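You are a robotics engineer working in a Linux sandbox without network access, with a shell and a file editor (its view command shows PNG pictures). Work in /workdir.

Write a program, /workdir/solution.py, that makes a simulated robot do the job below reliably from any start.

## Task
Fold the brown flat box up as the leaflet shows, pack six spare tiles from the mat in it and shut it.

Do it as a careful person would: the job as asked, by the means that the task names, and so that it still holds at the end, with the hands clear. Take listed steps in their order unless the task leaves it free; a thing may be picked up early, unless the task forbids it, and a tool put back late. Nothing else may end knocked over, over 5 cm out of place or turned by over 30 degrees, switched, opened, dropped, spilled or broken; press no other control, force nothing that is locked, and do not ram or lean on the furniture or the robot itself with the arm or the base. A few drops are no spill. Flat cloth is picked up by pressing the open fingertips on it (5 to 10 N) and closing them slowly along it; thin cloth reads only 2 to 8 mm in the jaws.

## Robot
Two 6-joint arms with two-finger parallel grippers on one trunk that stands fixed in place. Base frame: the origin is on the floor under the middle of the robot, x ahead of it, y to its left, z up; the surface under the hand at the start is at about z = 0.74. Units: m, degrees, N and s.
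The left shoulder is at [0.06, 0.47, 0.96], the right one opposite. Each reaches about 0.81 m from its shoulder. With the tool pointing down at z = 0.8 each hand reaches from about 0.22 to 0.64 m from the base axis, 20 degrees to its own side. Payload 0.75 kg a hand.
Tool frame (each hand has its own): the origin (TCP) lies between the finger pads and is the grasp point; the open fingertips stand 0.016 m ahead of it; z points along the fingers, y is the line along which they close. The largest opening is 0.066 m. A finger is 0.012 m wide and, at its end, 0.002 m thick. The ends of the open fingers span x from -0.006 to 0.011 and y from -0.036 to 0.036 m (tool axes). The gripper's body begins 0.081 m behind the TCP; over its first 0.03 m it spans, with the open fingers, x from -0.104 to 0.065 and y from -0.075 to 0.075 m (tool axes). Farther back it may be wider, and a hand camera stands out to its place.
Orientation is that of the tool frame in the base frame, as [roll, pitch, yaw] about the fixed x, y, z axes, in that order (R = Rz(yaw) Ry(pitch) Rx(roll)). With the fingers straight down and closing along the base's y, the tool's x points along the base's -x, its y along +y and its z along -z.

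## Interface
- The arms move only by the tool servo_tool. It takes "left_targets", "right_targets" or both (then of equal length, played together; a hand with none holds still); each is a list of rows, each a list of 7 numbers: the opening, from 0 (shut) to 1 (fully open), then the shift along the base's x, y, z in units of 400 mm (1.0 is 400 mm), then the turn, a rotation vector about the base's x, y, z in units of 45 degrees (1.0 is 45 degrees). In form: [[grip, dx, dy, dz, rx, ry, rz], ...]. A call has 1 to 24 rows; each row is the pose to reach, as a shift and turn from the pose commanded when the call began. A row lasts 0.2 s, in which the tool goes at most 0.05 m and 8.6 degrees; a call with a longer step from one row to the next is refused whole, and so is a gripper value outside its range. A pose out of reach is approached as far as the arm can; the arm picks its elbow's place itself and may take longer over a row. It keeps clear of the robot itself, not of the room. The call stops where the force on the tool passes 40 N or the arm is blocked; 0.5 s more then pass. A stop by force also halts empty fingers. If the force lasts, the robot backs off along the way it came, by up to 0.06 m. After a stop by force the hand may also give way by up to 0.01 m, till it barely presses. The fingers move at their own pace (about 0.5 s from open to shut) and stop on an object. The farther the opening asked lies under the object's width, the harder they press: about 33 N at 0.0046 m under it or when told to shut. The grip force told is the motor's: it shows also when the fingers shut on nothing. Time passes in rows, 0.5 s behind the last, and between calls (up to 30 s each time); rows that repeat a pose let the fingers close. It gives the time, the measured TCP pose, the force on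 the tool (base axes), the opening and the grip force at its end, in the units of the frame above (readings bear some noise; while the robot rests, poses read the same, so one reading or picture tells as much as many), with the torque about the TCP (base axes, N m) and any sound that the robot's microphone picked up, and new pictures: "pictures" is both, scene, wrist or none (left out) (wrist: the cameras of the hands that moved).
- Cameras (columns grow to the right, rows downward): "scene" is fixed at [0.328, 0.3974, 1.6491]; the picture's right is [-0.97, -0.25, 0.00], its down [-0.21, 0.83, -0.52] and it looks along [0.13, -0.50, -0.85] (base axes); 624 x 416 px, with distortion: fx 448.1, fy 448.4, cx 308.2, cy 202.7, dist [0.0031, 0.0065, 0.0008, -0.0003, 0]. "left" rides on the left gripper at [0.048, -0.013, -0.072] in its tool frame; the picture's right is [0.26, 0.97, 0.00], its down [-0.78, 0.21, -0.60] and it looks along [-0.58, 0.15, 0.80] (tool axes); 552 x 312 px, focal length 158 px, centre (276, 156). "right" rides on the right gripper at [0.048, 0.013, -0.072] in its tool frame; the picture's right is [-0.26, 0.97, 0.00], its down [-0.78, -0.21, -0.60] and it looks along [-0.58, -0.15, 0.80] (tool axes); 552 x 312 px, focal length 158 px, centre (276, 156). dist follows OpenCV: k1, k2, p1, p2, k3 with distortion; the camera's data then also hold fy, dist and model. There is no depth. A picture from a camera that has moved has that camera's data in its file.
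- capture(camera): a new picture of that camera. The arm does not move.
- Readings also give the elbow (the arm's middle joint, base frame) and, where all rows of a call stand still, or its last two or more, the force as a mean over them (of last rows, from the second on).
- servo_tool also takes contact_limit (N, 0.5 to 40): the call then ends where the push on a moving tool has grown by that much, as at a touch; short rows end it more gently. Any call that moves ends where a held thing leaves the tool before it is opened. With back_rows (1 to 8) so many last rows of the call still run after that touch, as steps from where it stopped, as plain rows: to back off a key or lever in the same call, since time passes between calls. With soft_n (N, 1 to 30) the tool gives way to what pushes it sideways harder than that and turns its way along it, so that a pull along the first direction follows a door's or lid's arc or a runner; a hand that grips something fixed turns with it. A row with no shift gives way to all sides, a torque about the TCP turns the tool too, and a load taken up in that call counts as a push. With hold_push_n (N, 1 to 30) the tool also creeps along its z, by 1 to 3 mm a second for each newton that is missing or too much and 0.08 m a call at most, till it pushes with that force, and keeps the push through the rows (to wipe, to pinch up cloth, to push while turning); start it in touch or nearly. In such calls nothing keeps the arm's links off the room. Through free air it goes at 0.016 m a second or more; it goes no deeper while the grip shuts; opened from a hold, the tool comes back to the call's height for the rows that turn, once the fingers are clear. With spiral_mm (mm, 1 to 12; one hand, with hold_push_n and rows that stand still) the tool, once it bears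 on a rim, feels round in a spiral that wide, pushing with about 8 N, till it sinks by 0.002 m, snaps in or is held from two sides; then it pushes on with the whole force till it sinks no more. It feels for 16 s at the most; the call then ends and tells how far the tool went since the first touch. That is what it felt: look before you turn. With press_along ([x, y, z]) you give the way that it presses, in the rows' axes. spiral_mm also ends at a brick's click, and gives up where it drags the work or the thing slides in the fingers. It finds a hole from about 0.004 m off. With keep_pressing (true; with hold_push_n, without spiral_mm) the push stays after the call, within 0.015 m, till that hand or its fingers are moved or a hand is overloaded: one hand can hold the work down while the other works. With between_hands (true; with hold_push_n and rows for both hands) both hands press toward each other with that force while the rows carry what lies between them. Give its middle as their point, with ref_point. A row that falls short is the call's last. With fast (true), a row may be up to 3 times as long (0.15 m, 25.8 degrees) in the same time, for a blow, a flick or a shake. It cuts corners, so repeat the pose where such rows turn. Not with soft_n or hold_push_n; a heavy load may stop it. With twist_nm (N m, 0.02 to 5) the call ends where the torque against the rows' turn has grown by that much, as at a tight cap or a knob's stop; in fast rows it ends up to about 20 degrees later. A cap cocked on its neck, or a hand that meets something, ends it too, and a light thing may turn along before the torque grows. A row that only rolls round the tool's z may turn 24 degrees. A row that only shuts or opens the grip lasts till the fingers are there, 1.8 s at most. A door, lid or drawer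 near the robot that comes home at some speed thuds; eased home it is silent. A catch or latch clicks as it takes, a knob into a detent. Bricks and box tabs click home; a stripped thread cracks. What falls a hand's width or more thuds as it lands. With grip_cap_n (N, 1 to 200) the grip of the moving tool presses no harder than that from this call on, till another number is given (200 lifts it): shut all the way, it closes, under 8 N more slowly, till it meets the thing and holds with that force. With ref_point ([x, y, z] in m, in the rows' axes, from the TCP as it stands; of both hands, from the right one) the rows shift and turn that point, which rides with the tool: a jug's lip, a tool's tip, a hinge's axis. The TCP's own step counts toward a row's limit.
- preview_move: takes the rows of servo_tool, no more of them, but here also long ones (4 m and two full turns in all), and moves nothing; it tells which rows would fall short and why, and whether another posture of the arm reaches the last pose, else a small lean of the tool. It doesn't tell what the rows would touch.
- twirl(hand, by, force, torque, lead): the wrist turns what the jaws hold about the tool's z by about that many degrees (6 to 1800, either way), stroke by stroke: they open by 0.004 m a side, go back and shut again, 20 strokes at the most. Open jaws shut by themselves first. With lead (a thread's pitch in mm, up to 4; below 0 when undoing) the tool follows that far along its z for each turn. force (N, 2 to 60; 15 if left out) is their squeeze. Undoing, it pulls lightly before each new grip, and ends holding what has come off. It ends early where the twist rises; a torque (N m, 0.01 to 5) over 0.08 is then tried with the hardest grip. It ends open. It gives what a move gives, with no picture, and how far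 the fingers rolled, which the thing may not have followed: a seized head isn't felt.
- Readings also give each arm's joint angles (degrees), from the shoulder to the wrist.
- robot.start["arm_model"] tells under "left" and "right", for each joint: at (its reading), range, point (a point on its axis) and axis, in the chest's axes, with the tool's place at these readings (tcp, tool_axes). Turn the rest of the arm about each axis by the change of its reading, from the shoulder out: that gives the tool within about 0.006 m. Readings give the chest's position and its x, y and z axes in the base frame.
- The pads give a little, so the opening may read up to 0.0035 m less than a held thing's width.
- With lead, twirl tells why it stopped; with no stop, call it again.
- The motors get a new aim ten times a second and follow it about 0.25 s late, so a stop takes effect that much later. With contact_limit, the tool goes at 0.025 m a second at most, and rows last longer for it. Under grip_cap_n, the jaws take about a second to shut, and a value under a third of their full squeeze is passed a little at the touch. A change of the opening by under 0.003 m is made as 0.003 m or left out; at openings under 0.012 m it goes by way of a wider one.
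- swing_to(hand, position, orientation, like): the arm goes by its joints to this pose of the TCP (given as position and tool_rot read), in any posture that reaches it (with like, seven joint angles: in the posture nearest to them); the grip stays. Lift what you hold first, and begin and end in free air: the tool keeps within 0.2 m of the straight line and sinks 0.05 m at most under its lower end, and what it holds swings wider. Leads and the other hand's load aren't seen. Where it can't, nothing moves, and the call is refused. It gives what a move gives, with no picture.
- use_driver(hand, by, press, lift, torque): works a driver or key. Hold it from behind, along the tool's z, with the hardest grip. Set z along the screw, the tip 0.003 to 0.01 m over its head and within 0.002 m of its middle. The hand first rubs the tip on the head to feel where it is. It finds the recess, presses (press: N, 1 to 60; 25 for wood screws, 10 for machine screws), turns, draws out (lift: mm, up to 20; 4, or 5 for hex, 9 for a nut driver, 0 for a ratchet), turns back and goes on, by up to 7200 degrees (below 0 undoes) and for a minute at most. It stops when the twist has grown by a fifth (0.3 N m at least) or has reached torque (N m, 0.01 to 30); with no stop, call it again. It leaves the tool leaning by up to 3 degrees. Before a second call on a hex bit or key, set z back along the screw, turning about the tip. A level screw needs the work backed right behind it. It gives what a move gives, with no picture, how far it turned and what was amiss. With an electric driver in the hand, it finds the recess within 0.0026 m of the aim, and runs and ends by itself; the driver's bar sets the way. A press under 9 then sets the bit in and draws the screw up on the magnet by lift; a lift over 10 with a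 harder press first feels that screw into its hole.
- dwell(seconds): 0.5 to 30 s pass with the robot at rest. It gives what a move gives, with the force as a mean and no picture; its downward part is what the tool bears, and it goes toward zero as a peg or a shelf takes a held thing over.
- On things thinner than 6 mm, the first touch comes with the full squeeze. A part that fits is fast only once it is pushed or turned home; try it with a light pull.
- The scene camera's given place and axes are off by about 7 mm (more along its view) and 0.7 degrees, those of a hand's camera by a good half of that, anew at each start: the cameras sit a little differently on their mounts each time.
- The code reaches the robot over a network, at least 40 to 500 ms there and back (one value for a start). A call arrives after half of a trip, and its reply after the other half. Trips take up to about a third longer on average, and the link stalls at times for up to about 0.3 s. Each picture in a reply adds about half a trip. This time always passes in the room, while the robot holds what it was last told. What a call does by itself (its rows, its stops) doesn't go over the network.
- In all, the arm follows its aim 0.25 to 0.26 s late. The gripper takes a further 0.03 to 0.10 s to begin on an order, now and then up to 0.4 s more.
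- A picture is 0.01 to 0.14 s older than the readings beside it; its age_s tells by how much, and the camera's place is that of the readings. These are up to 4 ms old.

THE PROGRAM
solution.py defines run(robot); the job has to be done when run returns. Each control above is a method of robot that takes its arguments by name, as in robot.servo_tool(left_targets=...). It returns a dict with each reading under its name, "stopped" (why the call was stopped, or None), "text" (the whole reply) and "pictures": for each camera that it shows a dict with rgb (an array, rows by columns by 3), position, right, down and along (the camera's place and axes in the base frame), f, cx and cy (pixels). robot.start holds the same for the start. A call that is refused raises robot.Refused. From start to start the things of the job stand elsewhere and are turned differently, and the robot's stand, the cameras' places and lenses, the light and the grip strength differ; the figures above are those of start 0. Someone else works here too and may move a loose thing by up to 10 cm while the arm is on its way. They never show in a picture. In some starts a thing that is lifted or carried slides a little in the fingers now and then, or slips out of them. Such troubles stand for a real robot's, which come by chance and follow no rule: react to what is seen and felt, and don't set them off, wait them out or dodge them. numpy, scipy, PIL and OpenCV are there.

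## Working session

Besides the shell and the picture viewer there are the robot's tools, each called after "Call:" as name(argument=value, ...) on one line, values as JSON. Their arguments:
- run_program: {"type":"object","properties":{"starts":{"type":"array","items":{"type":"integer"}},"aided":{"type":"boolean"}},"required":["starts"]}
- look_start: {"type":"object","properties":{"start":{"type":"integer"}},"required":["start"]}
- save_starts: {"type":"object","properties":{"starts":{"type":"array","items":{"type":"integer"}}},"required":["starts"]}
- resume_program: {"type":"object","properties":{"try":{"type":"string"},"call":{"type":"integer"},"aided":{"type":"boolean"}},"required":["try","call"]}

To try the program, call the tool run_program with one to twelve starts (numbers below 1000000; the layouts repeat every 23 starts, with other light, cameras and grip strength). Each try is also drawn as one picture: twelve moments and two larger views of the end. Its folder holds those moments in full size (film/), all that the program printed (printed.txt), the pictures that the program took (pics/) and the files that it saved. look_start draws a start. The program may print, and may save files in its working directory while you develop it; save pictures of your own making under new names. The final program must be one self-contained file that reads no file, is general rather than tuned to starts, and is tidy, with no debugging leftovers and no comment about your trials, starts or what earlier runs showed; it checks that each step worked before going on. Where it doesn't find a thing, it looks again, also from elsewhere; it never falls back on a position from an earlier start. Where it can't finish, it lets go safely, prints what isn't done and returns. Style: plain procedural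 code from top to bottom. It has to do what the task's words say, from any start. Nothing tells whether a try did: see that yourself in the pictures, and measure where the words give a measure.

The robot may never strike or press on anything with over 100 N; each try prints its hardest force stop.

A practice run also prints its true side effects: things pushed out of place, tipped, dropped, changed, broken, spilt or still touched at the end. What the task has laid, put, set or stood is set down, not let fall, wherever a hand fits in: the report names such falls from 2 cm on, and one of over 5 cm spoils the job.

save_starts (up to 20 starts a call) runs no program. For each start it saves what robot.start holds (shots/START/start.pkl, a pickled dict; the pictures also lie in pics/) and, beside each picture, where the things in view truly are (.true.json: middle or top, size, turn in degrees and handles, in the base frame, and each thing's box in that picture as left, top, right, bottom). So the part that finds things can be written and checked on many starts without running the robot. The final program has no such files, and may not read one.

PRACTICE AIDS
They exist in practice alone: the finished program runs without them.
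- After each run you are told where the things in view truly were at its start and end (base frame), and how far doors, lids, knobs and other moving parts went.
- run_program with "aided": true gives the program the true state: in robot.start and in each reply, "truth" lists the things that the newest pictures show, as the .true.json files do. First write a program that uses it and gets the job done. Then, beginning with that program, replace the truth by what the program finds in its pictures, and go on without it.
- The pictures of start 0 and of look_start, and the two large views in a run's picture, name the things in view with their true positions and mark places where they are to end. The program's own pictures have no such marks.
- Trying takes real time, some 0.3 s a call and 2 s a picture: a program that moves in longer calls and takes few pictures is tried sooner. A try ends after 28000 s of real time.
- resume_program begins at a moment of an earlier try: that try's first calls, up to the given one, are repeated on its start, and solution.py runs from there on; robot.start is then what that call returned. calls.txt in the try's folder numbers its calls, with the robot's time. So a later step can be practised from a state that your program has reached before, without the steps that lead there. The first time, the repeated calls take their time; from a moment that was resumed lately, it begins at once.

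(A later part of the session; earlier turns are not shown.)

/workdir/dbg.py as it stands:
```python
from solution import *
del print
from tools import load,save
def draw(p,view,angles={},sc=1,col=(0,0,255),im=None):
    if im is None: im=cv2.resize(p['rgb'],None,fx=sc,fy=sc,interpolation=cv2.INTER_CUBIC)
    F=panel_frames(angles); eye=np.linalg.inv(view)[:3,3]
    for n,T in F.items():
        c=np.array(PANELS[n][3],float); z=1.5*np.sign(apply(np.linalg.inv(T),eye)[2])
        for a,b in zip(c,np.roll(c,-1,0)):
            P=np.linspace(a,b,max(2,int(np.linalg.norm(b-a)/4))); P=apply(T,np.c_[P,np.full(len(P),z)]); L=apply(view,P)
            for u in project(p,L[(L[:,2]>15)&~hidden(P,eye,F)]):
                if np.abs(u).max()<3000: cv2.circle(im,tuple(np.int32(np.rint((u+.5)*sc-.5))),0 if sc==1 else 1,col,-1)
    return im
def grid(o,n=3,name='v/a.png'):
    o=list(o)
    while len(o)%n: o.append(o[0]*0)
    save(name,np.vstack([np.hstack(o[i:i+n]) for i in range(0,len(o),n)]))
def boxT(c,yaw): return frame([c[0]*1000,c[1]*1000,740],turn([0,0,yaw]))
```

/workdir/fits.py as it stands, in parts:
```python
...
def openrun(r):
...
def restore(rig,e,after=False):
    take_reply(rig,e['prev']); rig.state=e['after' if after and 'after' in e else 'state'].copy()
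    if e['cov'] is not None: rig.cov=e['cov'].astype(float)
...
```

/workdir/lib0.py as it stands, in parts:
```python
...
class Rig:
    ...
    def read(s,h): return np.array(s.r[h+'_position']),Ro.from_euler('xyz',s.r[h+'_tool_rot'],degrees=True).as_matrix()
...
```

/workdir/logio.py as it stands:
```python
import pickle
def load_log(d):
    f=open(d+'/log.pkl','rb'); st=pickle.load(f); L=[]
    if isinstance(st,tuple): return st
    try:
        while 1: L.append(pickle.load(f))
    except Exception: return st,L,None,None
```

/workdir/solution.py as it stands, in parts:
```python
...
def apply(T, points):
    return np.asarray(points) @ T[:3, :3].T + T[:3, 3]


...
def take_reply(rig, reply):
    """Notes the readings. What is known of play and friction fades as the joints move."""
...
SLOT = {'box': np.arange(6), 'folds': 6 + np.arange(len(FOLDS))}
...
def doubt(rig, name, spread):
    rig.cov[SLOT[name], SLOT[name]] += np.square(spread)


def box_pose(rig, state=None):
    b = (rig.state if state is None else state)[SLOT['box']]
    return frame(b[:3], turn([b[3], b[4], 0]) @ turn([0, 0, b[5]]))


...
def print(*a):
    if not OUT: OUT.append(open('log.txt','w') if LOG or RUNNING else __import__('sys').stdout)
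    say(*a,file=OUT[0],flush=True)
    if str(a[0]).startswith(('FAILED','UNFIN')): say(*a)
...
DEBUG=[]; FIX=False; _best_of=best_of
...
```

View /tmp/a.png

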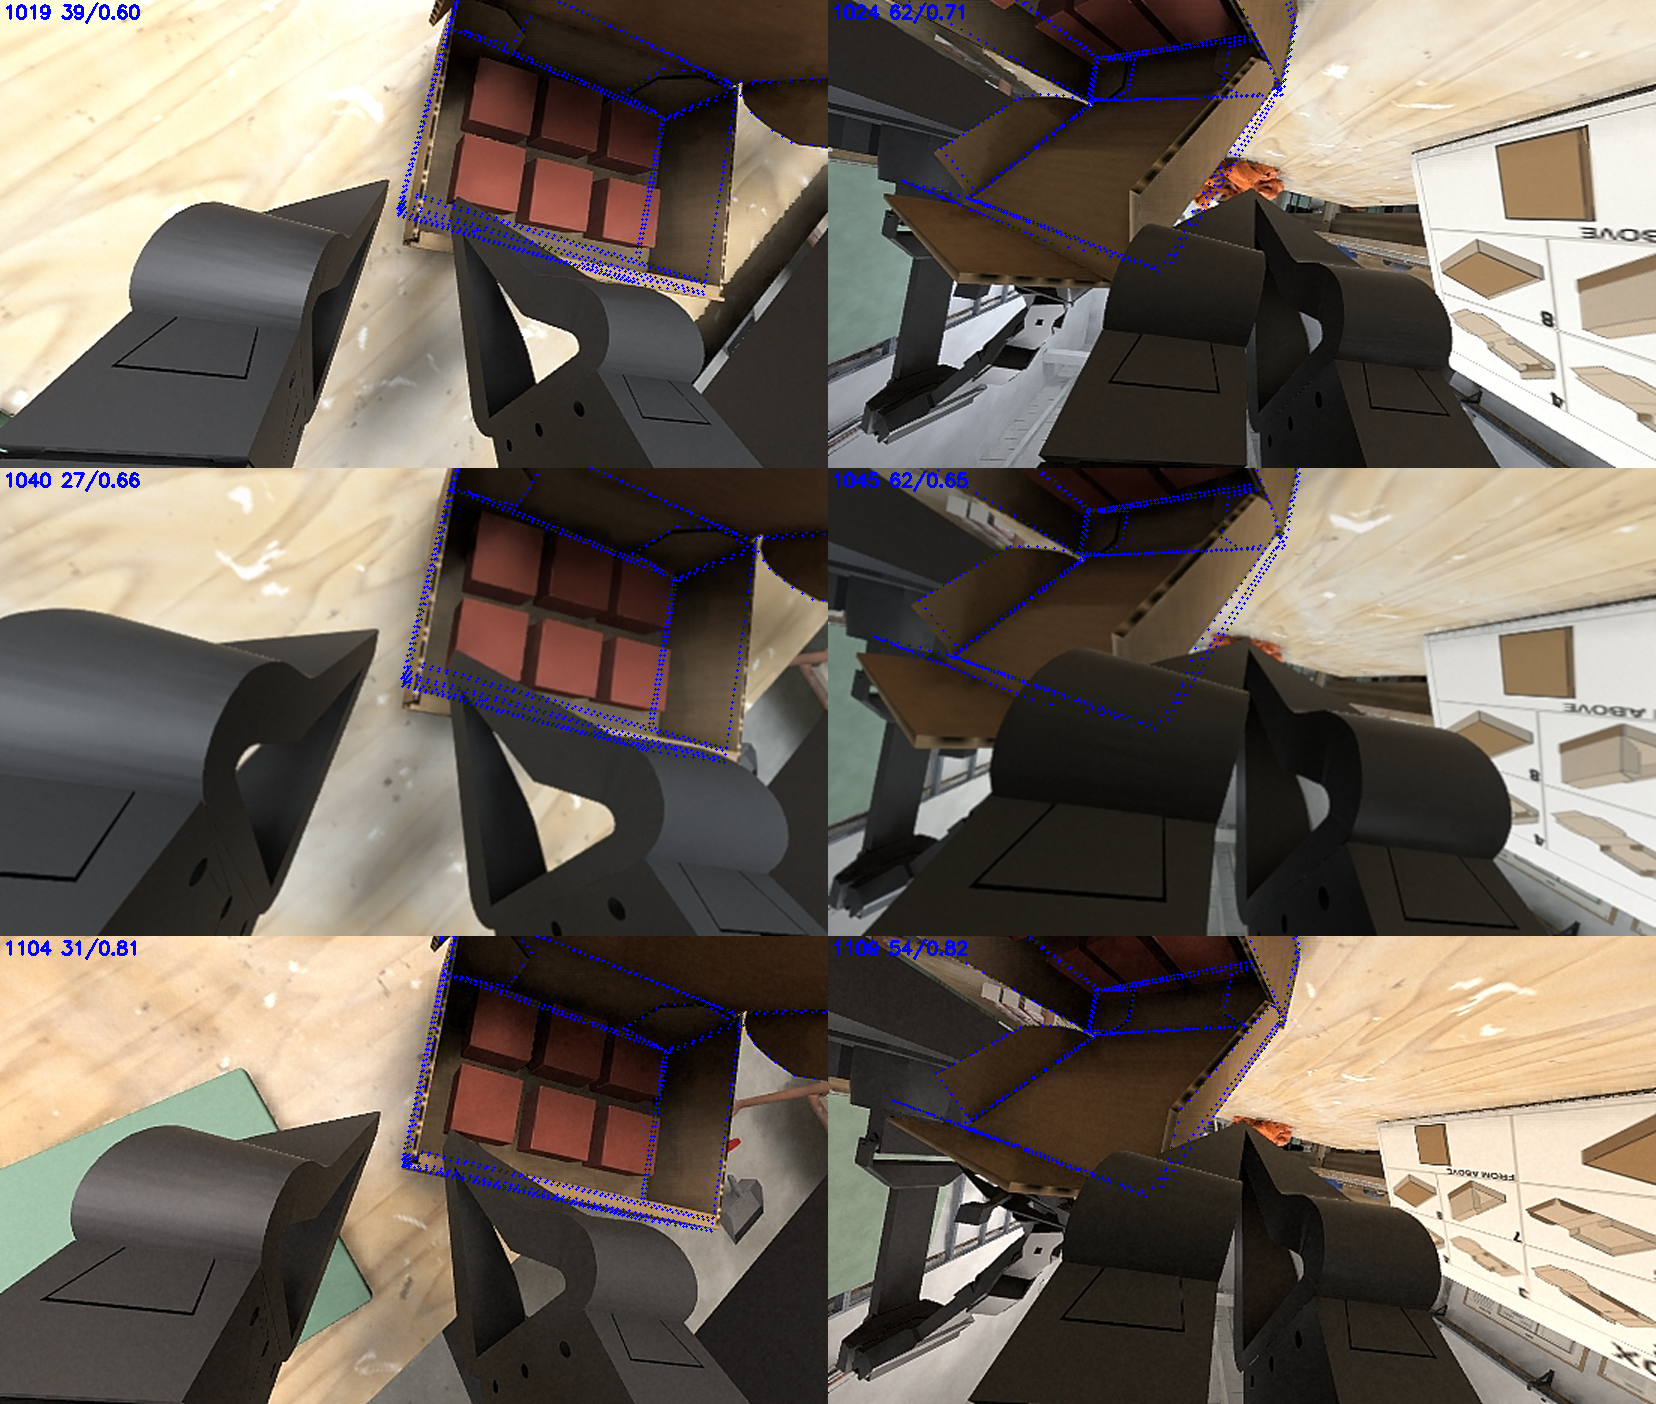

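```bash
cd /workdir && nproc && cat > lv.py <<'EOF'
import re,sys,glob,copy
from fits import *
import solution as S
from multiprocessing import Pool
np.set_printoptions(precision=1,suppress=True,linewidth=200)
def cases(d):
    txt=open(d+'/log.txt').read()
    offs=[int(n) for n in re.findall(r'(?m)^(\d+) t\d+ left off',txt)]; leans=[int(n) for n in re.findall(r'(?m)^(\d+) t\d+ leaned',txt)]
    if not offs: return []
    try: rig,L=openrun(d)
    except Exception as ex: return []
    rig.robot=None; out=[]
    for off in offs[:2]:
        lean=max(n for n in leans if n<off)
        seq=[e for e in L if lean<e['n']<=off]
        caps=[e for e in seq if e['name']=='capture']
        if len(caps)<4 or caps[-1]['k']['camera']!='right': continue
        first,second,right=caps[0],caps[-3],caps[-1]
        if first is second or 'after' not in second: continue
        b=[t for c in caps[::-1] for t in c['r'].get('truth',[]) if t['name']=='brown flat box']
        if not b: continue
        true=np.array([*np.array(b[0]['centre'][:2])*1000,b[0]['yaw']])
        def insp(cam,e,shift,twist,guesses=({},),**folds):
            for k,v in folds.items(): doubt(rig,k,v)
            for sc in (1,3):
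                doubt(rig,'box',[sc*shift,sc*shift,0,0,0,sc*twist])
                del S.DEBUG[:]
                t=S._best_of(rig,guesses,{cam:e['r']['pictures'][cam]})
                if t: return max(S.DEBUG,key=lambda d:d[0])[2][1]
            return 0
        def onward():
            for e in seq:
                if first['n']<e['n']<second['n'] and 'left_position' in e['r']: take_reply(rig,e['r'])
        row=[]
        for v in VARS:
            restore(rig,first); s=SLOT['box']; rig.cov[s,s]-=np.square([5,5,0,0,0,2]); q=[]
            if v==0: q.append(insp('left',first,5,2))
            if v in (1,2,4): q.append(insp('right',right,4,1.5))
            if v==1: q.append(insp('left',first,1.5,.7))
            if v==4: q.append(insp('left',first,3,1))
            if v in (3,5):
                B=box_pose(rig); rig.state[:2]=apply(B,[2.5,-6,0])[:2]; rig.state[5]+=1
                q.append(insp('left',first,3,1) if v==3 else insp('right',right,3,1))
            onward(); q.append(insp('left',second,2,1,wingL=4))
            err=true-rig.state[[0,1,5]]; err[2]=(err[2]+180)%360-180
            row.append((err,q))
        out.append((d[5:],off,row))
    return out
VARS=[int(c) for c in sys.argv[1]]
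D=sorted(sum((glob.glob('runs/%s_*'%r) for r in sys.argv[2:]),[]))
R=sum(Pool(6).map(cases,D),[])
for d,off,row in R: print('%-13s %4d'%(d,off),' | '.join('%+3.0f %+3.0f %+4.1f %-11s'%(*e,'/'.join('%02d'%(100*x) for x in q))+('*' if abs(e[2])>2.5 else ' ') for e,q in row))
for k,v in enumerate(VARS): print(v,'bad',sum(abs(r[2][k][0][2])>2.5 for r in R),'of',len(R),'mean q',np.mean([r[2][k][1][-1] for r in R]).round(3))
EOF
OMP_NUM_THREADS=1 timeout 560 python3 lv.py 01235 104 101 100 099 096
```

```text
2
096_start116  1030  +0  -4 +0.0 77/76        |  +0  -4 +0.1 84/77/77     |  +1  -4 -0.3 84/80        |  -0  -4 +0.2 77/77        |  +1  -4 +0.0 84/76       
096_start120   950  +3  +2 +0.5 73/77        |  +1  -1 +1.1 79/70/82     |  +1  -2 +0.7 79/78        |  +1  -2 +1.0 77/76        |  +1  -0 +1.0 79/80       
096_start125  1110 -12  +0 -0.0 71/69        | -12  -2 -0.3 82/69/76     | -12  -3 -0.2 82/73        | -13  -1 +0.2 72/71        | -12  -3 -0.3 82/74       
096_start128  1074  +2  -3 -1.1 73/79        |  +3  -3 -1.3 78/69/78     |  +4  -4 -1.4 78/76        |  +2  -3 -1.1 73/81        |  +4  -4 -1.3 77/80       
096_start129   950  +1  -0 -0.4 68/79        |  +0  -1 -0.0 75/73/79     |  +0  -1 +0.1 75/80        |  +1  -1 -0.2 70/77        |  +0  -1 +0.1 74/79       
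096_start131  1016  +4  -4 -0.5 78/81        |  +3  -5 -0.3 81/66/80     |  +4  -5 -0.4 81/80        |  +3  -5 -0.1 68/79        |  +4  -5 -0.3 81/81       
096_start131  1097  +5  -4 -0.8 78/76        |  +4  -4 -0.8 76/77/76     |  +3  -3 -0.7 76/76        |  +4  -4 -0.5 78/76        |  +3  -3 -0.7 77/76       
096_start133  1015  +4  -3 -0.7 81/84        |  +4  -3 -0.8 82/78/85     |  +4  -3 -0.6 82/85        |  +4  -3 -0.7 82/84        |  +4  -3 -0.7 81/86       
096_start135   975  -9  +2 +3.2 61/70      * |  -4  -9 -0.7 75/63/79     |  -3 -10 -0.6 75/79        |  -4  -9 -0.5 68/77        |  -3 -10 -0.6 76/78       
096_start135  1049  -0  -7 -1.0 72/71        |  -2  -5 -0.8 72/75/73     |  -2  -6 -1.2 72/72        |  -0  -9 -0.4 53/73        |  -2  -6 -1.1 71/73       
096_start137   976  -3  +3 +1.2 81/84        |  -4  +3 +1.2 79/80/84     |  -3  +1 +0.6 79/88        |  -4  +3 +1.1 80/84        |  -3  +1 +0.6 80/89       
096_start138  1101  +5  -3 +0.3 75/81        |  +5  -3 +0.2 86/72/81     |  +5  -6 -0.0 86/84        |  +5  -5 +0.3 68/79        |  +6  -5 -0.1 85/80       
100_start113  1022  -3  -6 -0.7 73/82        |  -4  -7 -0.8 80/79/85     |  -3  -7 -0.7 80/82        |  -3  -6 -0.7 75/83        |  -3  -8 -0.7 81/81       
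100_start220  1049  -3  +8 +4.5 59/68      * |  +1  -3 -0.2 76/65/72     |  +2  -3 -0.2 76/73        |  +1  -2 +0.0 73/73        |  +1  -3 -0.2 75/72       
100_start400   992  +3  -5 +1.1 81/86        |  +3  -5 +1.2 83/78/87     |  +4  -4 +1.0 83/84        |  +3  -5 +1.1 82/88        |  +4  -4 +1.0 83/84       
100_start401  1076 -14  +5 +0.8 69/80        | -15  -2 -0.1 81/70/82     | -15  -2 +0.1 81/78        | -15  -1 +0.0 69/80        | -15  -2 +0.1 82/79       
100_start402   996  -8  +3 +6.7 69/70      * |  +0  -7 +0.2 75/81/80     |  +0  -7 +0.1 75/79        |  -0  -8 +0.6 79/79        |  +0  -7 +0.2 76/80       
100_start403   960  +2  -4 -0.2 75/73        |  +2  -4 -0.3 82/73/75     |  +2  -5 -0.5 82/75        |  +1  -4 -0.3 73/74        |  +2  -5 -0.2 81/76       
100_start404  1023  -0  -0 +0.5 67/81        |  -2  +1 +0.7 78/79/83     |  -1  +1 +0.8 78/84        |  -2  +2 +0.8 83/84        |  -1  +1 +0.9 78/85       
100_start405   942  +1  +3 +0.6 68/70        |  -0  +3 +0.9 78/68/72     |  -1  +3 +0.8 78/73        |  +0  +4 +0.9 67/73        |  -1  +3 +0.7 78/71       
100_start406  1039  -4  -4 -0.4 68/78        |  -4  -4 -0.9 84/68/80     |  -3  -4 -0.9 84/81        |  -3  -4 -1.0 69/81        |  -3  -4 -0.7 83/82       
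100_start407  1058  +2  -1 +1.1 76/86        |  +2  -4 +0.2 84/78/88     |  +3  -5 +0.4 84/89        |  +3  -5 +0.1 76/88        |  +3  -5 +0.4 81/89       
100_start408  1025  +2  +1 +0.8 76/80        |  +2  +1 +0.6 86/74/79     |  +1  +1 +0.6 86/79        |  +2  +1 +0.6 77/79        |  +2  +1 +0.6 85/78       
100_start409  1079  +4  -6 -0.3 69/76        |  +4  -6 -0.4 84/72/77     |  +4  -7 -0.3 84/76        |  +4  -6 -0.3 70/76        |  +4  -7 -0.5 81/75       
101_start113   954  -5  -8 -0.4 79/79        |  -5  -8 -0.3 79/74/80     |  -3  -8 -0.4 79/79        |  -5  -9 -0.3 78/81        |  -3  -8 -0.5 79/80       
101_start407   991  -0  -4 +2.3 65/85        |  +4  -6 -0.3 84/73/80     |  +4  -5 -0.2 84/82        |  +4  -5 -0.1 77/79        |  +4  -5 -0.2 82/79       
101_start409   995  +3  -5 -0.0 00/77        |  +1  -6 +0.0 83/73/78     |  +2  -6 +0.1 83/79        |  +1  -4 -0.1 79/79        |  +2  -6 -0.2 86/79       
101_start410   982  +2  -3 +0.2 89/83        |  +3  -3 -0.0 79/86/85     |  +3  -3 -0.1 79/81        |  +2  -4 +0.2 86/84        |  +3  -3 +0.0 78/84       
101_start411  1092  -4 -10 -0.1 60/85        |  -3  -9 -0.4 82/71/84     |  -3  -9 -0.7 82/84        |  -3  -9 -0.5 73/84        |  -2  -9 -0.6 82/85       
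101_start412   926  -2  -6 -1.0 87/81        |  -2  -6 -0.9 80/84/83     |  -1  -7 -0.8 80/84        |  -1  -6 -1.1 85/78        |  -1  -7 -0.8 80/81       
101_start413  1002  -2  +1 +0.4 78/84        |  -3  +1 +0.4 86/76/85     |  -3  +1 +0.7 86/83        |  -2  +1 +0.4 73/84        |  -3  +1 +0.7 85/84       
101_start414  1020  +2  -6 +0.9 74/86        |  +3  -6 +0.7 81/73/84     |  +2  -5 +1.0 81/85        |  +3  -5 +0.9 74/84        |  +2  -5 +0.6 79/85       
101_start415  1066  -0  -5 -0.4 80/83        |  -1  -6 -0.5 81/78/82     |  -1  -6 -0.4 81/82        |  -1  -6 -0.2 78/82        |  -1  -5 -0.3 78/82       
101_start416  1197  -4  -4 +3.4 67/78      * |  -0  -8 +0.4 75/77/80     |  -0  -8 +0.6 75/80        |  -1  -9 +0.4 72/81        |  +0  -7 +0.6 71/79       
101_start417   984  +6  -0 -0.8 72/75        |  +5  -1 -0.9 81/75/75     |  +6  -1 -0.6 81/77        |  +6  -0 -0.7 75/76        |  +6  -1 -0.4 81/78       
101_start418  1115  -2  -5 +0.2 67/78        |  -2  -5 +0.1 80/69/78     |  -1  -5 +0.3 80/75        |  -2  -5 +0.1 67/78        |  -1  -5 +0.4 81/75       
104_start255  1043  +1  -8 +0.5 78/79        |  +2  -8 +0.4 78/77/80     |  +2  -8 +0.2 78/79        |  +1  -8 +0.4 77/79        |  +2  -8 +0.2 79/78       
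104_start501  1047  -4  +6 +4.0 65/68      * |  +3  -4 +0.0 78/72/75     |  +4  -5 +0.1 78/72        |  +3  -3 +0.0 68/71        |  +4  -5 +0.0 80/72       
104_start501  1155  -2  +8 +5.6 76/64      * |  +3  -6 -0.8 87/72/78     |  +2  -5 -0.7 87/75        |  +4  -5 -0.6 73/81        |  +1  -5 -0.6 87/76       
104_start502  1026  -6  +8 +4.6 60/71      * |  +3  -4 -0.4 84/84/83     |  +3  -4 -0.5 84/82        |  +3  -3 -0.2 84/85        |  +3  -4 -0.4 87/82       
104_start502  1138  -5  +8 +5.8 53/60      * |  +7  -5 -1.4 80/64/69     |  +5  -4 -1.0 80/69        |  -1  -1 +5.2 66/63      * |  +6  -5 -1.1 80/69       
104_start503  1057 -14  +7 +0.9 50/67        |  -5 -10 +0.4 74/92/82     |  -5 -10 +0.1 74/81        |  -5 -10 +0.2 87/83        |  -5 -10 +0.2 74/83       
104_start504  1224  -6  +3 +2.8 60/57      * |  -1  -5 -0.9 82/68/75     |  -0  -7 -0.8 82/76        |  -0  -6 -1.0 72/72        |  -0  -7 -0.8 79/76       
104_start504  1307  +1  -4 -0.6 72/74        |  -0  -5 -0.1 81/61/73     |  -1  -6 -0.6 81/74        |  +1  -5 -0.8 70/73        |  -1  -5 -0.4 82/74       
104_start505  1079  -2  +2 +0.5 68/81        |  -3  +2 +0.2 78/73/81     |  -3  +2 +0.8 78/82        |  -3  +2 +0.6 71/83        |  -3  +2 +0.8 80/80       
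104_start506  1111  +3  -6 +0.3 80/81        |  +3  -5 +0.3 75/80/84     |  +5  -7 -0.4 75/85        |  +3  -6 +0.2 73/83        |  +5  -7 -0.3 74/86       
104_start507  1258  -1  -1 -0.1 80/76        |  -3  -4 -0.4 78/81/75     |  -2  -4 +0.0 78/75        |  -1  -1 -0.0 77/76        |  -3  -5 -0.1 79/74       
104_start508  1010  +1  -8 +0.6 75/85        |  +1  -7 +0.5 76/80/83     |  +1  -7 +0.5 76/84        |  +1  -7 -0.1 81/83        |  +1  -7 +0.4 76/86       
104_start509   955  +4  -2 +0.1 73/84        |  +3  -1 -0.0 84/76/83     |  +4  -1 -0.1 84/84        |  +4  -2 +0.1 75/84        |  +4  -1 -0.2 84/85       
0 bad 9 of 49 mean q 0.777
1 bad 0 of 49 mean q 0.802
2 bad 0 of 49 mean q 0.799
3 bad 1 of 49 mean q 0.796
5 bad 0 of 49 mean q 0.8
```

```bash
cd /workdir && ls && ls src && cat mk.sh && cat final.py && wc -l src/*
```

```text
__pycache__
b1.py
b2.py
b2.sh
b3.py
bench.py
brief.sh
c_job_old.py
caps.py
checks.py
chk_pose.py
d5.pkl
dbg.py
drift.py
ed.py
exp.py
exp_full.py
exp_main.py
exp_ratchet.py
exp_sab.py
exp_sab2.py
final.py
final_v1.py
final_v2.py
final_v3.py
final_v4.py
fits.py
forces.py
geo0.py
kin.py
lastcheck.py
lib0.py
lidbox.py
logio.py
lv.py
m1.py
m1a.txt
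m2.py
m3.py
m4.py
m5.py
ma.pkl
mb.pkl
mk.sh
model0.py
off.py
pics
q1.py
q2.pkl
q2.py
q3.py
q4.py
q5.py
q6.py
rounds.py
runs
scan.py
scan2.py
scan3.py
scan4.py
scan5.py
scan6.py
set1.pkl
sheet.py
shirt.py
shirt2.py
shirt3.py
shots
sides.py
solution.py
span.py
src
src_bak_071
src_bak_078
src_bak_079
src_bak_086
src_bak_089
src_bak_091
src_bak_094
src_bak_096
src_bak_097
src_bak_099
src_bak_100
src_bak_102
src_bak_103
start0
t1.py
t10.py
t11.py
t12.py
t13.py
t14.py
t15.py
t16.py
t17.py
t18.py
t19.py
t2.py
t20.py
t21.py
t22.py
t3.py
t4.py
t5.py
t6.py
t7.py
t8.py
t9.py
tools.py
topv.py
tr.py
v
vant.py
vis.py
a_vis.py
b_rig.py
c_job.py
d_tiles.py
dev.py
e_lid.py
f_run.py
cd /workdir; cat src/[a-z]_*.py src/dev.py ${1:-exp.py} > solution.py; python3 -c "import solution"
"""Builds the final solution.py from src/ (dev only)."""
import ast,glob,io,re,tokenize,builtins,symtable,sys
W=120
src=''.join(open(f).read() for f in sorted(glob.glob('src/[a-f]_*.py')))
src=''.join(l for l in src.splitlines(True) if '#dev' not in l)
src=re.sub(r'\n{4,}','\n\n\n',src).rstrip()+'\n'
plain=src
COST={',':0,'for':-3,'if':-1,'else':1,'or':1,'and':2,'|':3,'&':3,'+':4,'-':4,'<':4,'>':4,'*':8,'/':8,'@':8}
def breaks(src):
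    """per line: (column, cost, column of the open bracket's content or None, line of that bracket)"""
    out={}; stack=[]; prev=None; lam=[]
    T=[t for t in tokenize.generate_tokens(io.StringIO(src).readline) if t.type not in (tokenize.NL,tokenize.COMMENT)]
    for t in T:
        if stack and prev.end[0]==t.start[0] and t.start[1]>prev.end[1]:
            c=None
            if prev.string==',' and t.string not in ')]}': c=0
            elif t.string in COST and t.string!=',' and (prev.type in (tokenize.NAME,tokenize.NUMBER,tokenize.STRING) or prev.string in ')]}') and prev.string not in ('in','if','else','and','or','not','return'): c=COST[t.string]
            if c is not None and not (stack[-1][2] and prev.string==','): out.setdefault(t.start[0],[]).append((t.start[1],c+7*len(stack)+(25 if stack[-1][3] else 0),stack[-1][:2]))
        if t.type==tokenize.OP and t.string in '([{': stack.append([t.start[0],t.end[1],False,t.string=='[' and (prev.type==tokenize.NAME and prev.string not in ('in','return','else','c_','r_') or prev.string in ')]') and prev.end==t.start])
        elif t.type==tokenize.OP and t.string in ')]}': stack.pop()
        elif stack and t.string in ('for','lambda'): stack[-1][2]=True
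        elif stack and t.string in ('in',':'): stack[-1][2]=False
        prev=t
    return out
def layouts(line,no,cands,lines):
    import itertools
    best=None; base=len(line)-len(line.lstrip())
    for k in (1,2,3):
        for combo in itertools.combinations(cands,k):
            parts=[]; shifts=[(0,0)]; start=0; indent=None; ok=True; cost=14*k
            for col,c,(bl,bc) in combo:
                parts.append((' '*indent if indent is not None else '')+line[start:col].rstrip())
                indent=bc+([s for at,s in shifts if at<bc] or [0])[-1] if bl==no else bc
                shifts.append((col,indent-col)); start=col; cost+=c+max(0,indent-60)*.3
            parts.append(' '*indent+line[start:])
            if max(map(len,parts))>W: continue
            cost+=sum(max(0,14-len(p.strip())) for p in parts)*.4+(W-len(parts[0]))*.02
            if best is None or cost<best[0]: best=cost,parts
    return best
def parenthesized(src,no):
    for s in ast.walk(ast.parse(src)):
        v=getattr(s,'test',None) if isinstance(s,(ast.If,ast.While)) else s.value if isinstance(s,(ast.Assign,ast.Return,ast.AugAssign)) else None
        if isinstance(v,ast.Lambda): v=v.body
        if v is not None and v.lineno==v.end_lineno==no and isinstance(v,(ast.BinOp,ast.BoolOp,ast.IfExp,ast.Compare,ast.Tuple)):
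            L=src.split('\n'); l=L[no-1]; L[no-1]=l[:v.col_offset]+'('+l[v.col_offset:v.end_col_offset]+')'+l[v.end_col_offset:]
            return '\n'.join(L)
def untupled(src,no):
    for s in ast.walk(ast.parse(src)):
        if isinstance(s,ast.Assign) and s.lineno==s.end_lineno==no and isinstance(s.targets[0],ast.Tuple) and isinstance(s.value,ast.Tuple) and len(s.targets[0].elts)==len(s.value.elts):
            names=[{ast.unparse(n) for n in ast.walk(t) if isinstance(n,(ast.Name,ast.Attribute)) and isinstance(n.ctx,ast.Store)} for t in s.targets[0].elts]
            used=[{ast.unparse(n) for n in ast.walk(v) if isinstance(n,(ast.Name,ast.Attribute))} for v in s.value.elts]
            if any(names[i]&used[j] for j in range(len(used)) for i in range(j)): continue
            L=src.split('\n'); L[no-1:no]=[' '*s.col_offset+ast.get_source_segment(src,t)+' = '+ast.get_source_segment(src,v) for t,v in zip(s.targets[0].elts,s.value.elts)]
            return '\n'.join(L)
for no in range(src.count('\n'),0,-1):
    if len(src.split('\n')[no-1])>W: src=untupled(src,no) or src
import textwrap
def redoc(m):
    text=m.group(0)
    if max(map(len,text.split('\n')))<=W: return text
    flat=' '.join(text.split())
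    for cut in sorted((x.end() for x in re.finditer(r'[.;:] ',flat)),key=lambda i:(flat[i-2]!='.',abs(i-len(flat)/2))):
        if max(cut,len(flat)-cut)+4<=W and min(cut,len(flat)-cut)>18: return '    '+flat[:cut].rstrip()+'\n    '+flat[cut:]
    return textwrap.fill(flat,W-12,initial_indent='    ',subsequent_indent='    ')
src=re.sub(r'(?ms)^    """.*?"""$',redoc,src)
plain=src; no=1; left=[]
while no<=src.count('\n'):
    L=src.split('\n'); line=L[no-1]
    if len(line)>W:
        options=[]
        for extra,s in ((0,src),(3,parenthesized(src,no))):
            if s:
                b=layouts(s.split('\n')[no-1],no,breaks(s).get(no,[]),L)
                if b: options.append((b[0]+extra,b[1]))
        if options: L[no-1:no]=min(options)[1]; src='\n'.join(L)
        else: left.append(line)
    no+=1
assert ast.dump(ast.parse(src))==ast.dump(ast.parse(plain))
for l in left: print('LONG',len(l),l)
top=symtable.symtable(src,'s','exec'); known={s.get_name() for s in top.get_symbols() if s.is_assigned() or s.is_imported()}|set(dir(builtins))
def walk(t):
    for s in t.get_symbols():
        if s.is_global() and s.is_referenced() and s.get_name() not in known: print('UNDEFINED',t.get_name(),s.get_name())
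    for c in t.get_children(): walk(c)
walk(top)
open(sys.argv[1] if len(sys.argv)>1 else 'solution.py','w').write(src); print(src.count('\n'),'lines')
   279 src/a_vis.py
   574 src/b_rig.py
   622 src/c_job.py
   269 src/d_tiles.py
   110 src/dev.py
   212 src/e_lid.py
   108 src/f_run.py
  2174 total
```

```bash
cd /workdir && cat src/e_lid.py
```

```text
# ---------------------------------------------------------------- the lid
def at_back(xz, axis, flip=1):
    """The right hand behind the box, its fingertips at x, z from the back wall's hinge; in the box's frame."""
    return frame([0, 74, THICK / 2], turn([0, 0, 90])) @ across(*xz, axis, flip)


def at_tuck(back):
    return at_back(polar(21, 65 + back, polar(181.3, back)), 65 + 0.85 * back)


def lid_frame(rise):
    """Origin on the lid's hinge, y toward the back, z out of the lid, which stands so many degrees open."""
    return frame([0, 74, 43.3 + THICK / 2], turn([-rise, 0, 0]))


def paddle(x, yz, axis, flip):
    """The open right hand behind the box, its left fingertip at x and at y, z from the back wall's hinge."""
    return tool_pose([x, 74 + yz[0], THICK / 2 + yz[1]], [0, *polar(-1, axis)], [flip, 0, 0], TIP - [0, flip * FULL_GAP / 2, 0])


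def astride(rise, x, flip, tilt=22):
    """The open right hand with one fingertip on the lid and the other, at x, beside the right wing."""
    closing, back = turn([0, tilt, 0]) @ [1, 0, 0], turn([0, tilt, 0]) @ [0, *polar(1, 62 + rise)]
    return lid_frame(rise) @ tool_pose([x, -100, 3.4 + FULL_GAP * closing[2]], -back, flip * closing, TIP + [0, flip * FULL_GAP / 2, 0])


def at_wing(rise, angle):
    """The left hand's shut fingertips on the left wing as it stands at this angle."""
    out, deep = polar(22, angle - 6)
    back = np.array([-0.47, -0.7, 0.53])
    return tool_pose(apply(lid_frame(rise), [-96.9 - out, -98, -deep]), -back, np.cross(back, [0, 0, 1]))


def at_flap(y, z, gap):
    """The left hand in front of the box, its upper fingertip at y, z."""
    return frame(axes=turn([0, 0, -90])) @ across(-y, z, 61, -1, gap), gap


def on_lid(rise, inset, lift=0):
    """The left hand with its upper fingertip on the lid, this far from the flap, and the lower one before the flap."""
    return at_flap(*apply(lid_frame(rise), [0, inset - 138, THICK / 2 + lift])[1:], 31)


AJAR = 54
LIFTED = 18
SIDE_GRIP = tool_pose([-101.5, -25, 26], turn([40, 0, 0]) @ [0, 0, -1], [1, 0, 0])


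def hold_side(rig):
    """The left hand pinches the left side and holds the box down."""
    travel(rig, 'left', moved(box_pose(rig) @ SIDE_GRIP, [0, 0, 55]), 50)
    inspect(rig, 'left')
    place(rig, 'left', box_pose(rig) @ SIDE_GRIP)
    glide(rig, {'left': [(box_pose(rig) @ SIDE_GRIP, gap) for gap in (35, 20, 0)]}, rest=2, grip_cap_n=30)
    go(rig, 'left', true_pose(rig, 'left'), push={'left': ([0, 0, -9], TIP)}, rest=1)
    note(rig, 'left', 'held')  #dev
    if not pinching(rig, 'left'):
        raise Unfinished('the left hand missed the side')


def lid_lift(rig):
    """By about how many degrees the open lid's far edge is off the table."""
    return angle_of(rig, 'back') + 0.7 * angle_of(rig, 'lid')


def raise_back(rig):
    """The right hand lifts the lid by its flap till the back wall has its crease."""
    B = lambda: box_pose(rig)
    travel(rig, 'right', moved(B() @ at_tuck(0), [0, 0, 60]), FULL_GAP)
    inspect(rig, 'right')
    place(rig, 'right', B() @ at_tuck(0) @ frame([0, 0, -25]), 30)
    place(rig, 'right', B() @ at_tuck(0))
    glide(rig, {'right': [(B() @ at_tuck(0), gap) for gap in (20, 10, 0)]}, rest=2, grip_cap_n=12)
    note(rig, 'right', 'pinch')  #dev
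    glide(rig, {'right': [(B() @ at_tuck(back), 0) for back in range(10, 80, 11)]}, pace=(10, 4))
    look2(rig, ['left', 'right']); note(rig, 'right', 'lifted')  #dev
    glide(rig, {'right': [(B() @ at_tuck(back), gap) for back, gap in ((63, 0), (50, 0), (37, 0), (37, 20), (37, 40))]}, pace=(10, 4), rest=2)
    go(rig, 'right', B() @ at_tuck(37) @ frame([0, 0, -40]))
    inspect(rig, 'right', 3, 1, [{'back': (back, 5)} for back in (0, 20, 37)], lid=4, tuck=6)
    note(rig, 'right', 'rest')  #dev
    if lid_lift(rig) < LIFTED:
        raise Unfinished('the back wall would not rise')


def lean_lid(rig, flip):
    """The right hand gets under the lid and pushes it over till the wings hang just above the sides."""
    B, back = box_pose(rig), angle_of(rig, 'back')
    spots = [(polar(r, a), axis) for r, a, axis in ((250, back, 75), (218, back - 10, 55), (172, back - 6, 55), (165, 55, 55), (158, 70, 55), (155, 88, 55))]
    spots += [(polar(105, 177 - rise, (0, 43.3)), 62) for rise in (76, 65)]
    travel(rig, 'right', B @ paddle(70, *spots[0], flip), FULL_GAP)
    poses = [paddle(70, *spot, flip) for spot in spots[1:]] + [astride(AJAR, 134, flip)]
    glide(rig, {'right': [(B @ T, FULL_GAP) for T in poses]}, pace=(9, 4))
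    # A lid that has been folded before gives way before the back wall is upright.
    back, lid = (75, 54) if angle_of(rig, 'lid') > 25 else (89, 89 - AJAR)
    assume(rig, dict(back=(back, 2), lid=(lid, 3)))
    inspect(rig, 'right', 2, 1, tuck=4, wingR=5)
    look2(rig, ['left', 'right']); note(rig, 'right', 'leaned')  #dev


def tuck_wings(rig, flip):
    """Both hands press the wings in and lead them down between the sides. Each goes by where its own camera saw the box."""
    seen, extra = {'right': box_pose(rig)}, {hand: np.zeros(3) for hand in HANDS}
    go(rig, 'left', true_pose(rig, 'left'), 30, rest=3)
    go(rig, 'left', aimed_pose(rig, 'left') @ frame([0, 0, -60]))
    with suppress(Unfinished):
        inspect(rig, 'left', 5, 2)
    travel(rig, 'left', box_pose(rig) @ at_wing(AJAR + 2, 20), 0)
    inspect(rig, 'left', 2, 1, wingL=4)
    look2(rig, ['left', 'right']); note(rig, 'right', 'left off')  #dev
    seen['left'] = box_pose(rig)
    goals = lambda rise, angle, x: {'left': (seen['left'] @ at_wing(rise + 2, angle), 0), 'right': (seen['right'] @ astride(rise, x, flip), FULL_GAP)}
    for key in ((AJAR, 55, 116), (AJAR, 75, 104), (AJAR, 92, 94), (47, 92, 94), (40, 92, 94)):
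        insist(rig, goals(*key), extra, 3, 4)
        look2(rig, ['left', 'right']); note(rig, 'left', 'wings %d %d' % key[:2])  #dev
    low = goals(33, 92, 94)
    glide(rig, {hand: [(moved(T, extra[hand]), gap)] for hand, (T, gap) in low.items()}, pace=(4, 4))
    look2(rig, ['left', 'right']); note(rig, 'left', 'e33 %.1f' % (fingertip(rig, 'right')[2] - apply(low['right'][0], TIP)[2]))  #dev
    if fingertip(rig, 'right')[2] > apply(low['right'][0], TIP)[2] + 6.5:
        raise Unfinished('a wing of the lid rests on its side')
    glide(rig, {'left': [(seen['left'] @ moved(at_wing(35, 30), [-15, -10, 0]), 0)], 'right': [(seen['right'] @ astride(27, 104, flip, 18), FULL_GAP)]}, pace=(6, 4))
    go(rig, 'right', seen['right'] @ astride(19, 106, flip, 18), pace=(4, 4))
    assume(rig, dict(back=(90, 0.5), lid=(69, 3), wingL=(87, 0.01), wingR=(87, 0.01)))
    look2(rig, ['left', 'right']); note(rig, 'left', 'e19')  #dev


def tuck_flap(rig, flip):
    """The left hand takes over the lid, the right backs the box up; the left pushes the flap in and presses the lid home."""
    pose = lambda key: (box_pose(rig) @ key[0], key[1])
    travel(rig, 'left', *pose(on_lid(20, -25, 40)))
    inspect(rig, 'left', 5, 2, tuck=4)
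    B = box_pose(rig)
    place(rig, 'left', *pose(on_lid(20, 6, 16)))
    glide(rig, {'left': [pose(on_lid(20, inset)) for inset in (8, 14)]}, pace=(4, 4))
    look2(rig, ['left', 'right']); note(rig, 'left', 'left on')  #dev
    behind = lambda y, z: B @ paddle(-33, (y, z), 62, flip)
    aside = B @ astride(19, 112, flip, 18)
    glide(rig, {'right': [(T, FULL_GAP) for T in (aside, moved(aside, [0, 0, 25]), behind(40, 90), behind(28, 30))]})
    place(rig, 'right', behind(14, 30))
    go(rig, 'right', behind(4, 30), pace=(4, 4))
    look2(rig, ['left', 'right']); note(rig, 'right', 'backstop')  #dev
    extra = {'left': np.zeros(3)}
    for rise, inset in ((20, 23), (15, 25), (10.5, 25)):
        insist(rig, {'left': pose(on_lid(rise, inset))}, extra, 2)
        look2(rig, ['left', 'right']); note(rig, 'left', 'e%d' % rise)  #dev
    glide(rig, {'left': [pose(at_flap(*key)) for key in ((-51, 69, 31), (-51, 62, 46))]}, pace=(4, 4))
    look2(rig, ['left', 'right']); note(rig, 'left', 'shifted')  #dev
    with suppress(Unfinished):
        go(rig, 'left', *pose(at_flap(-51, 46, 46)), pace=(4, 4), push={'left': ([0, 0, -6], TIP)}, rest=2)
    look2(rig, ['left', 'right']); note(rig, 'left', 'pressed')  #dev
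    go(rig, 'left', *pose(at_flap(-53, 62, 46)), pace=(3, 4))
    go(rig, 'left', *pose(at_flap(-75, 120, 46)))
    look2(rig, ['left', 'right']); note(rig, 'left', 'released')  #dev
    glide(rig, {'right': [(behind(30, 32), FULL_GAP), (behind(50, 100), FULL_GAP)]})
    look2(rig, ['left', 'right']); note(rig, 'left', 'clear')  #dev


def press_lid(rig):
    """Presses on the lid just behind its flap."""
    pose = lambda z, flip: box_pose(rig) @ tool_pose([0, -50, z], [0, 0, -1], [flip, 0, 0])
    flip = easiest(rig, 'right', CAMERA_SIDE, lambda f: [pose(50, f)])
    travel(rig, 'right', pose(100, flip), FULL_GAP)
    go(rig, 'right', pose(46, flip), pace=(4, 4), push={'right': ([0, 0, -7], TIP)}, rest=3)
    go(rig, 'right', pose(100, flip), pace=(6, 4))


# The shapes in which the back wall and the lid may come to rest.
LID_RESTS = ([dict(back=(back, 4), lid=(lid, 4), tuck=(70, 6), wingL=(60, 6), wingR=(60, 6)) for back, lid in ((0, 0), (20, 0), (38, 0), (47, 20), (47, 42), (65, 50))]
             + [dict(back=(90, 1), lid=(lid, 4), tuck=(70, 5), wingL=(88, 0.01), wingR=(88, 0.01)) for lid in (62, 76)]
             + [dict(back=(90, 0.5), lid=(89, 3), tuck=(88, 0.01), wingL=(88, 0.01), wingR=(88, 0.01))])


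def see_lid(rig):
    """Looks at the box from the front. Returns the lid's angle if the back wall stands upright, else 0."""
    x, y = box_pose(rig)[:2, 3]
    travel(rig, 'right', frame([max(x - 135, 225), y, 885], DOWN), FULL_GAP)
    inspect(rig, 'right', 6, 3, LID_RESTS, 0.56, ('back', 'lid', 'tuck', 'wingL', 'wingR'))
    print([(round(float(m),1),round(s[SLOT['back']]),round(s[SLOT['lid']]),f and round(f[1],2)) for m,s,f in DEBUG]); note(rig, 'right', 'lid seen %.0f %.0f' % (angle_of(rig, 'back'), angle_of(rig, 'lid')))  #dev
    return angle_of(rig, 'lid') if angle_of(rig, 'back') > 84 else 0


def lower_lid(rig):
    """Brings the open lid down so far that its wings are between the sides."""
    move_box(rig, (358, -166, 222))
    hold_side(rig)
    rig.shapes = LID_RESTS
    if lid_lift(rig) < LIFTED:
        raise_back(rig)
    lean_lid(rig, -1)
    tuck_wings(rig, -1)


def shut_lid(rig):
    """Goes on from wherever the lid rests, till a look shows that it stays shut."""
    for _ in range(5):
        park(rig, 'left')
        lid = see_lid(rig) if rig.shapes == LID_RESTS else 0
        if lid > 77:
            press_lid(rig)
            if see_lid(rig) > 83:
                return
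            continue
        if lid > 55:
            travel(rig, 'right', box_pose(rig) @ astride(45, 106, -1, 18), FULL_GAP)
            glide(rig, {'right': [(box_pose(rig) @ astride(rise, 106, -1, 18), FULL_GAP) for rise in (32, 19)]}, pace=(5, 4))
            believe(rig, 'lid', 69, 3)
        else:
            lower_lid(rig)
            SABOTAGE2(rig)  #dev
        tuck_flap(rig, -1)
    raise Unfinished('the lid would not stay shut')
```

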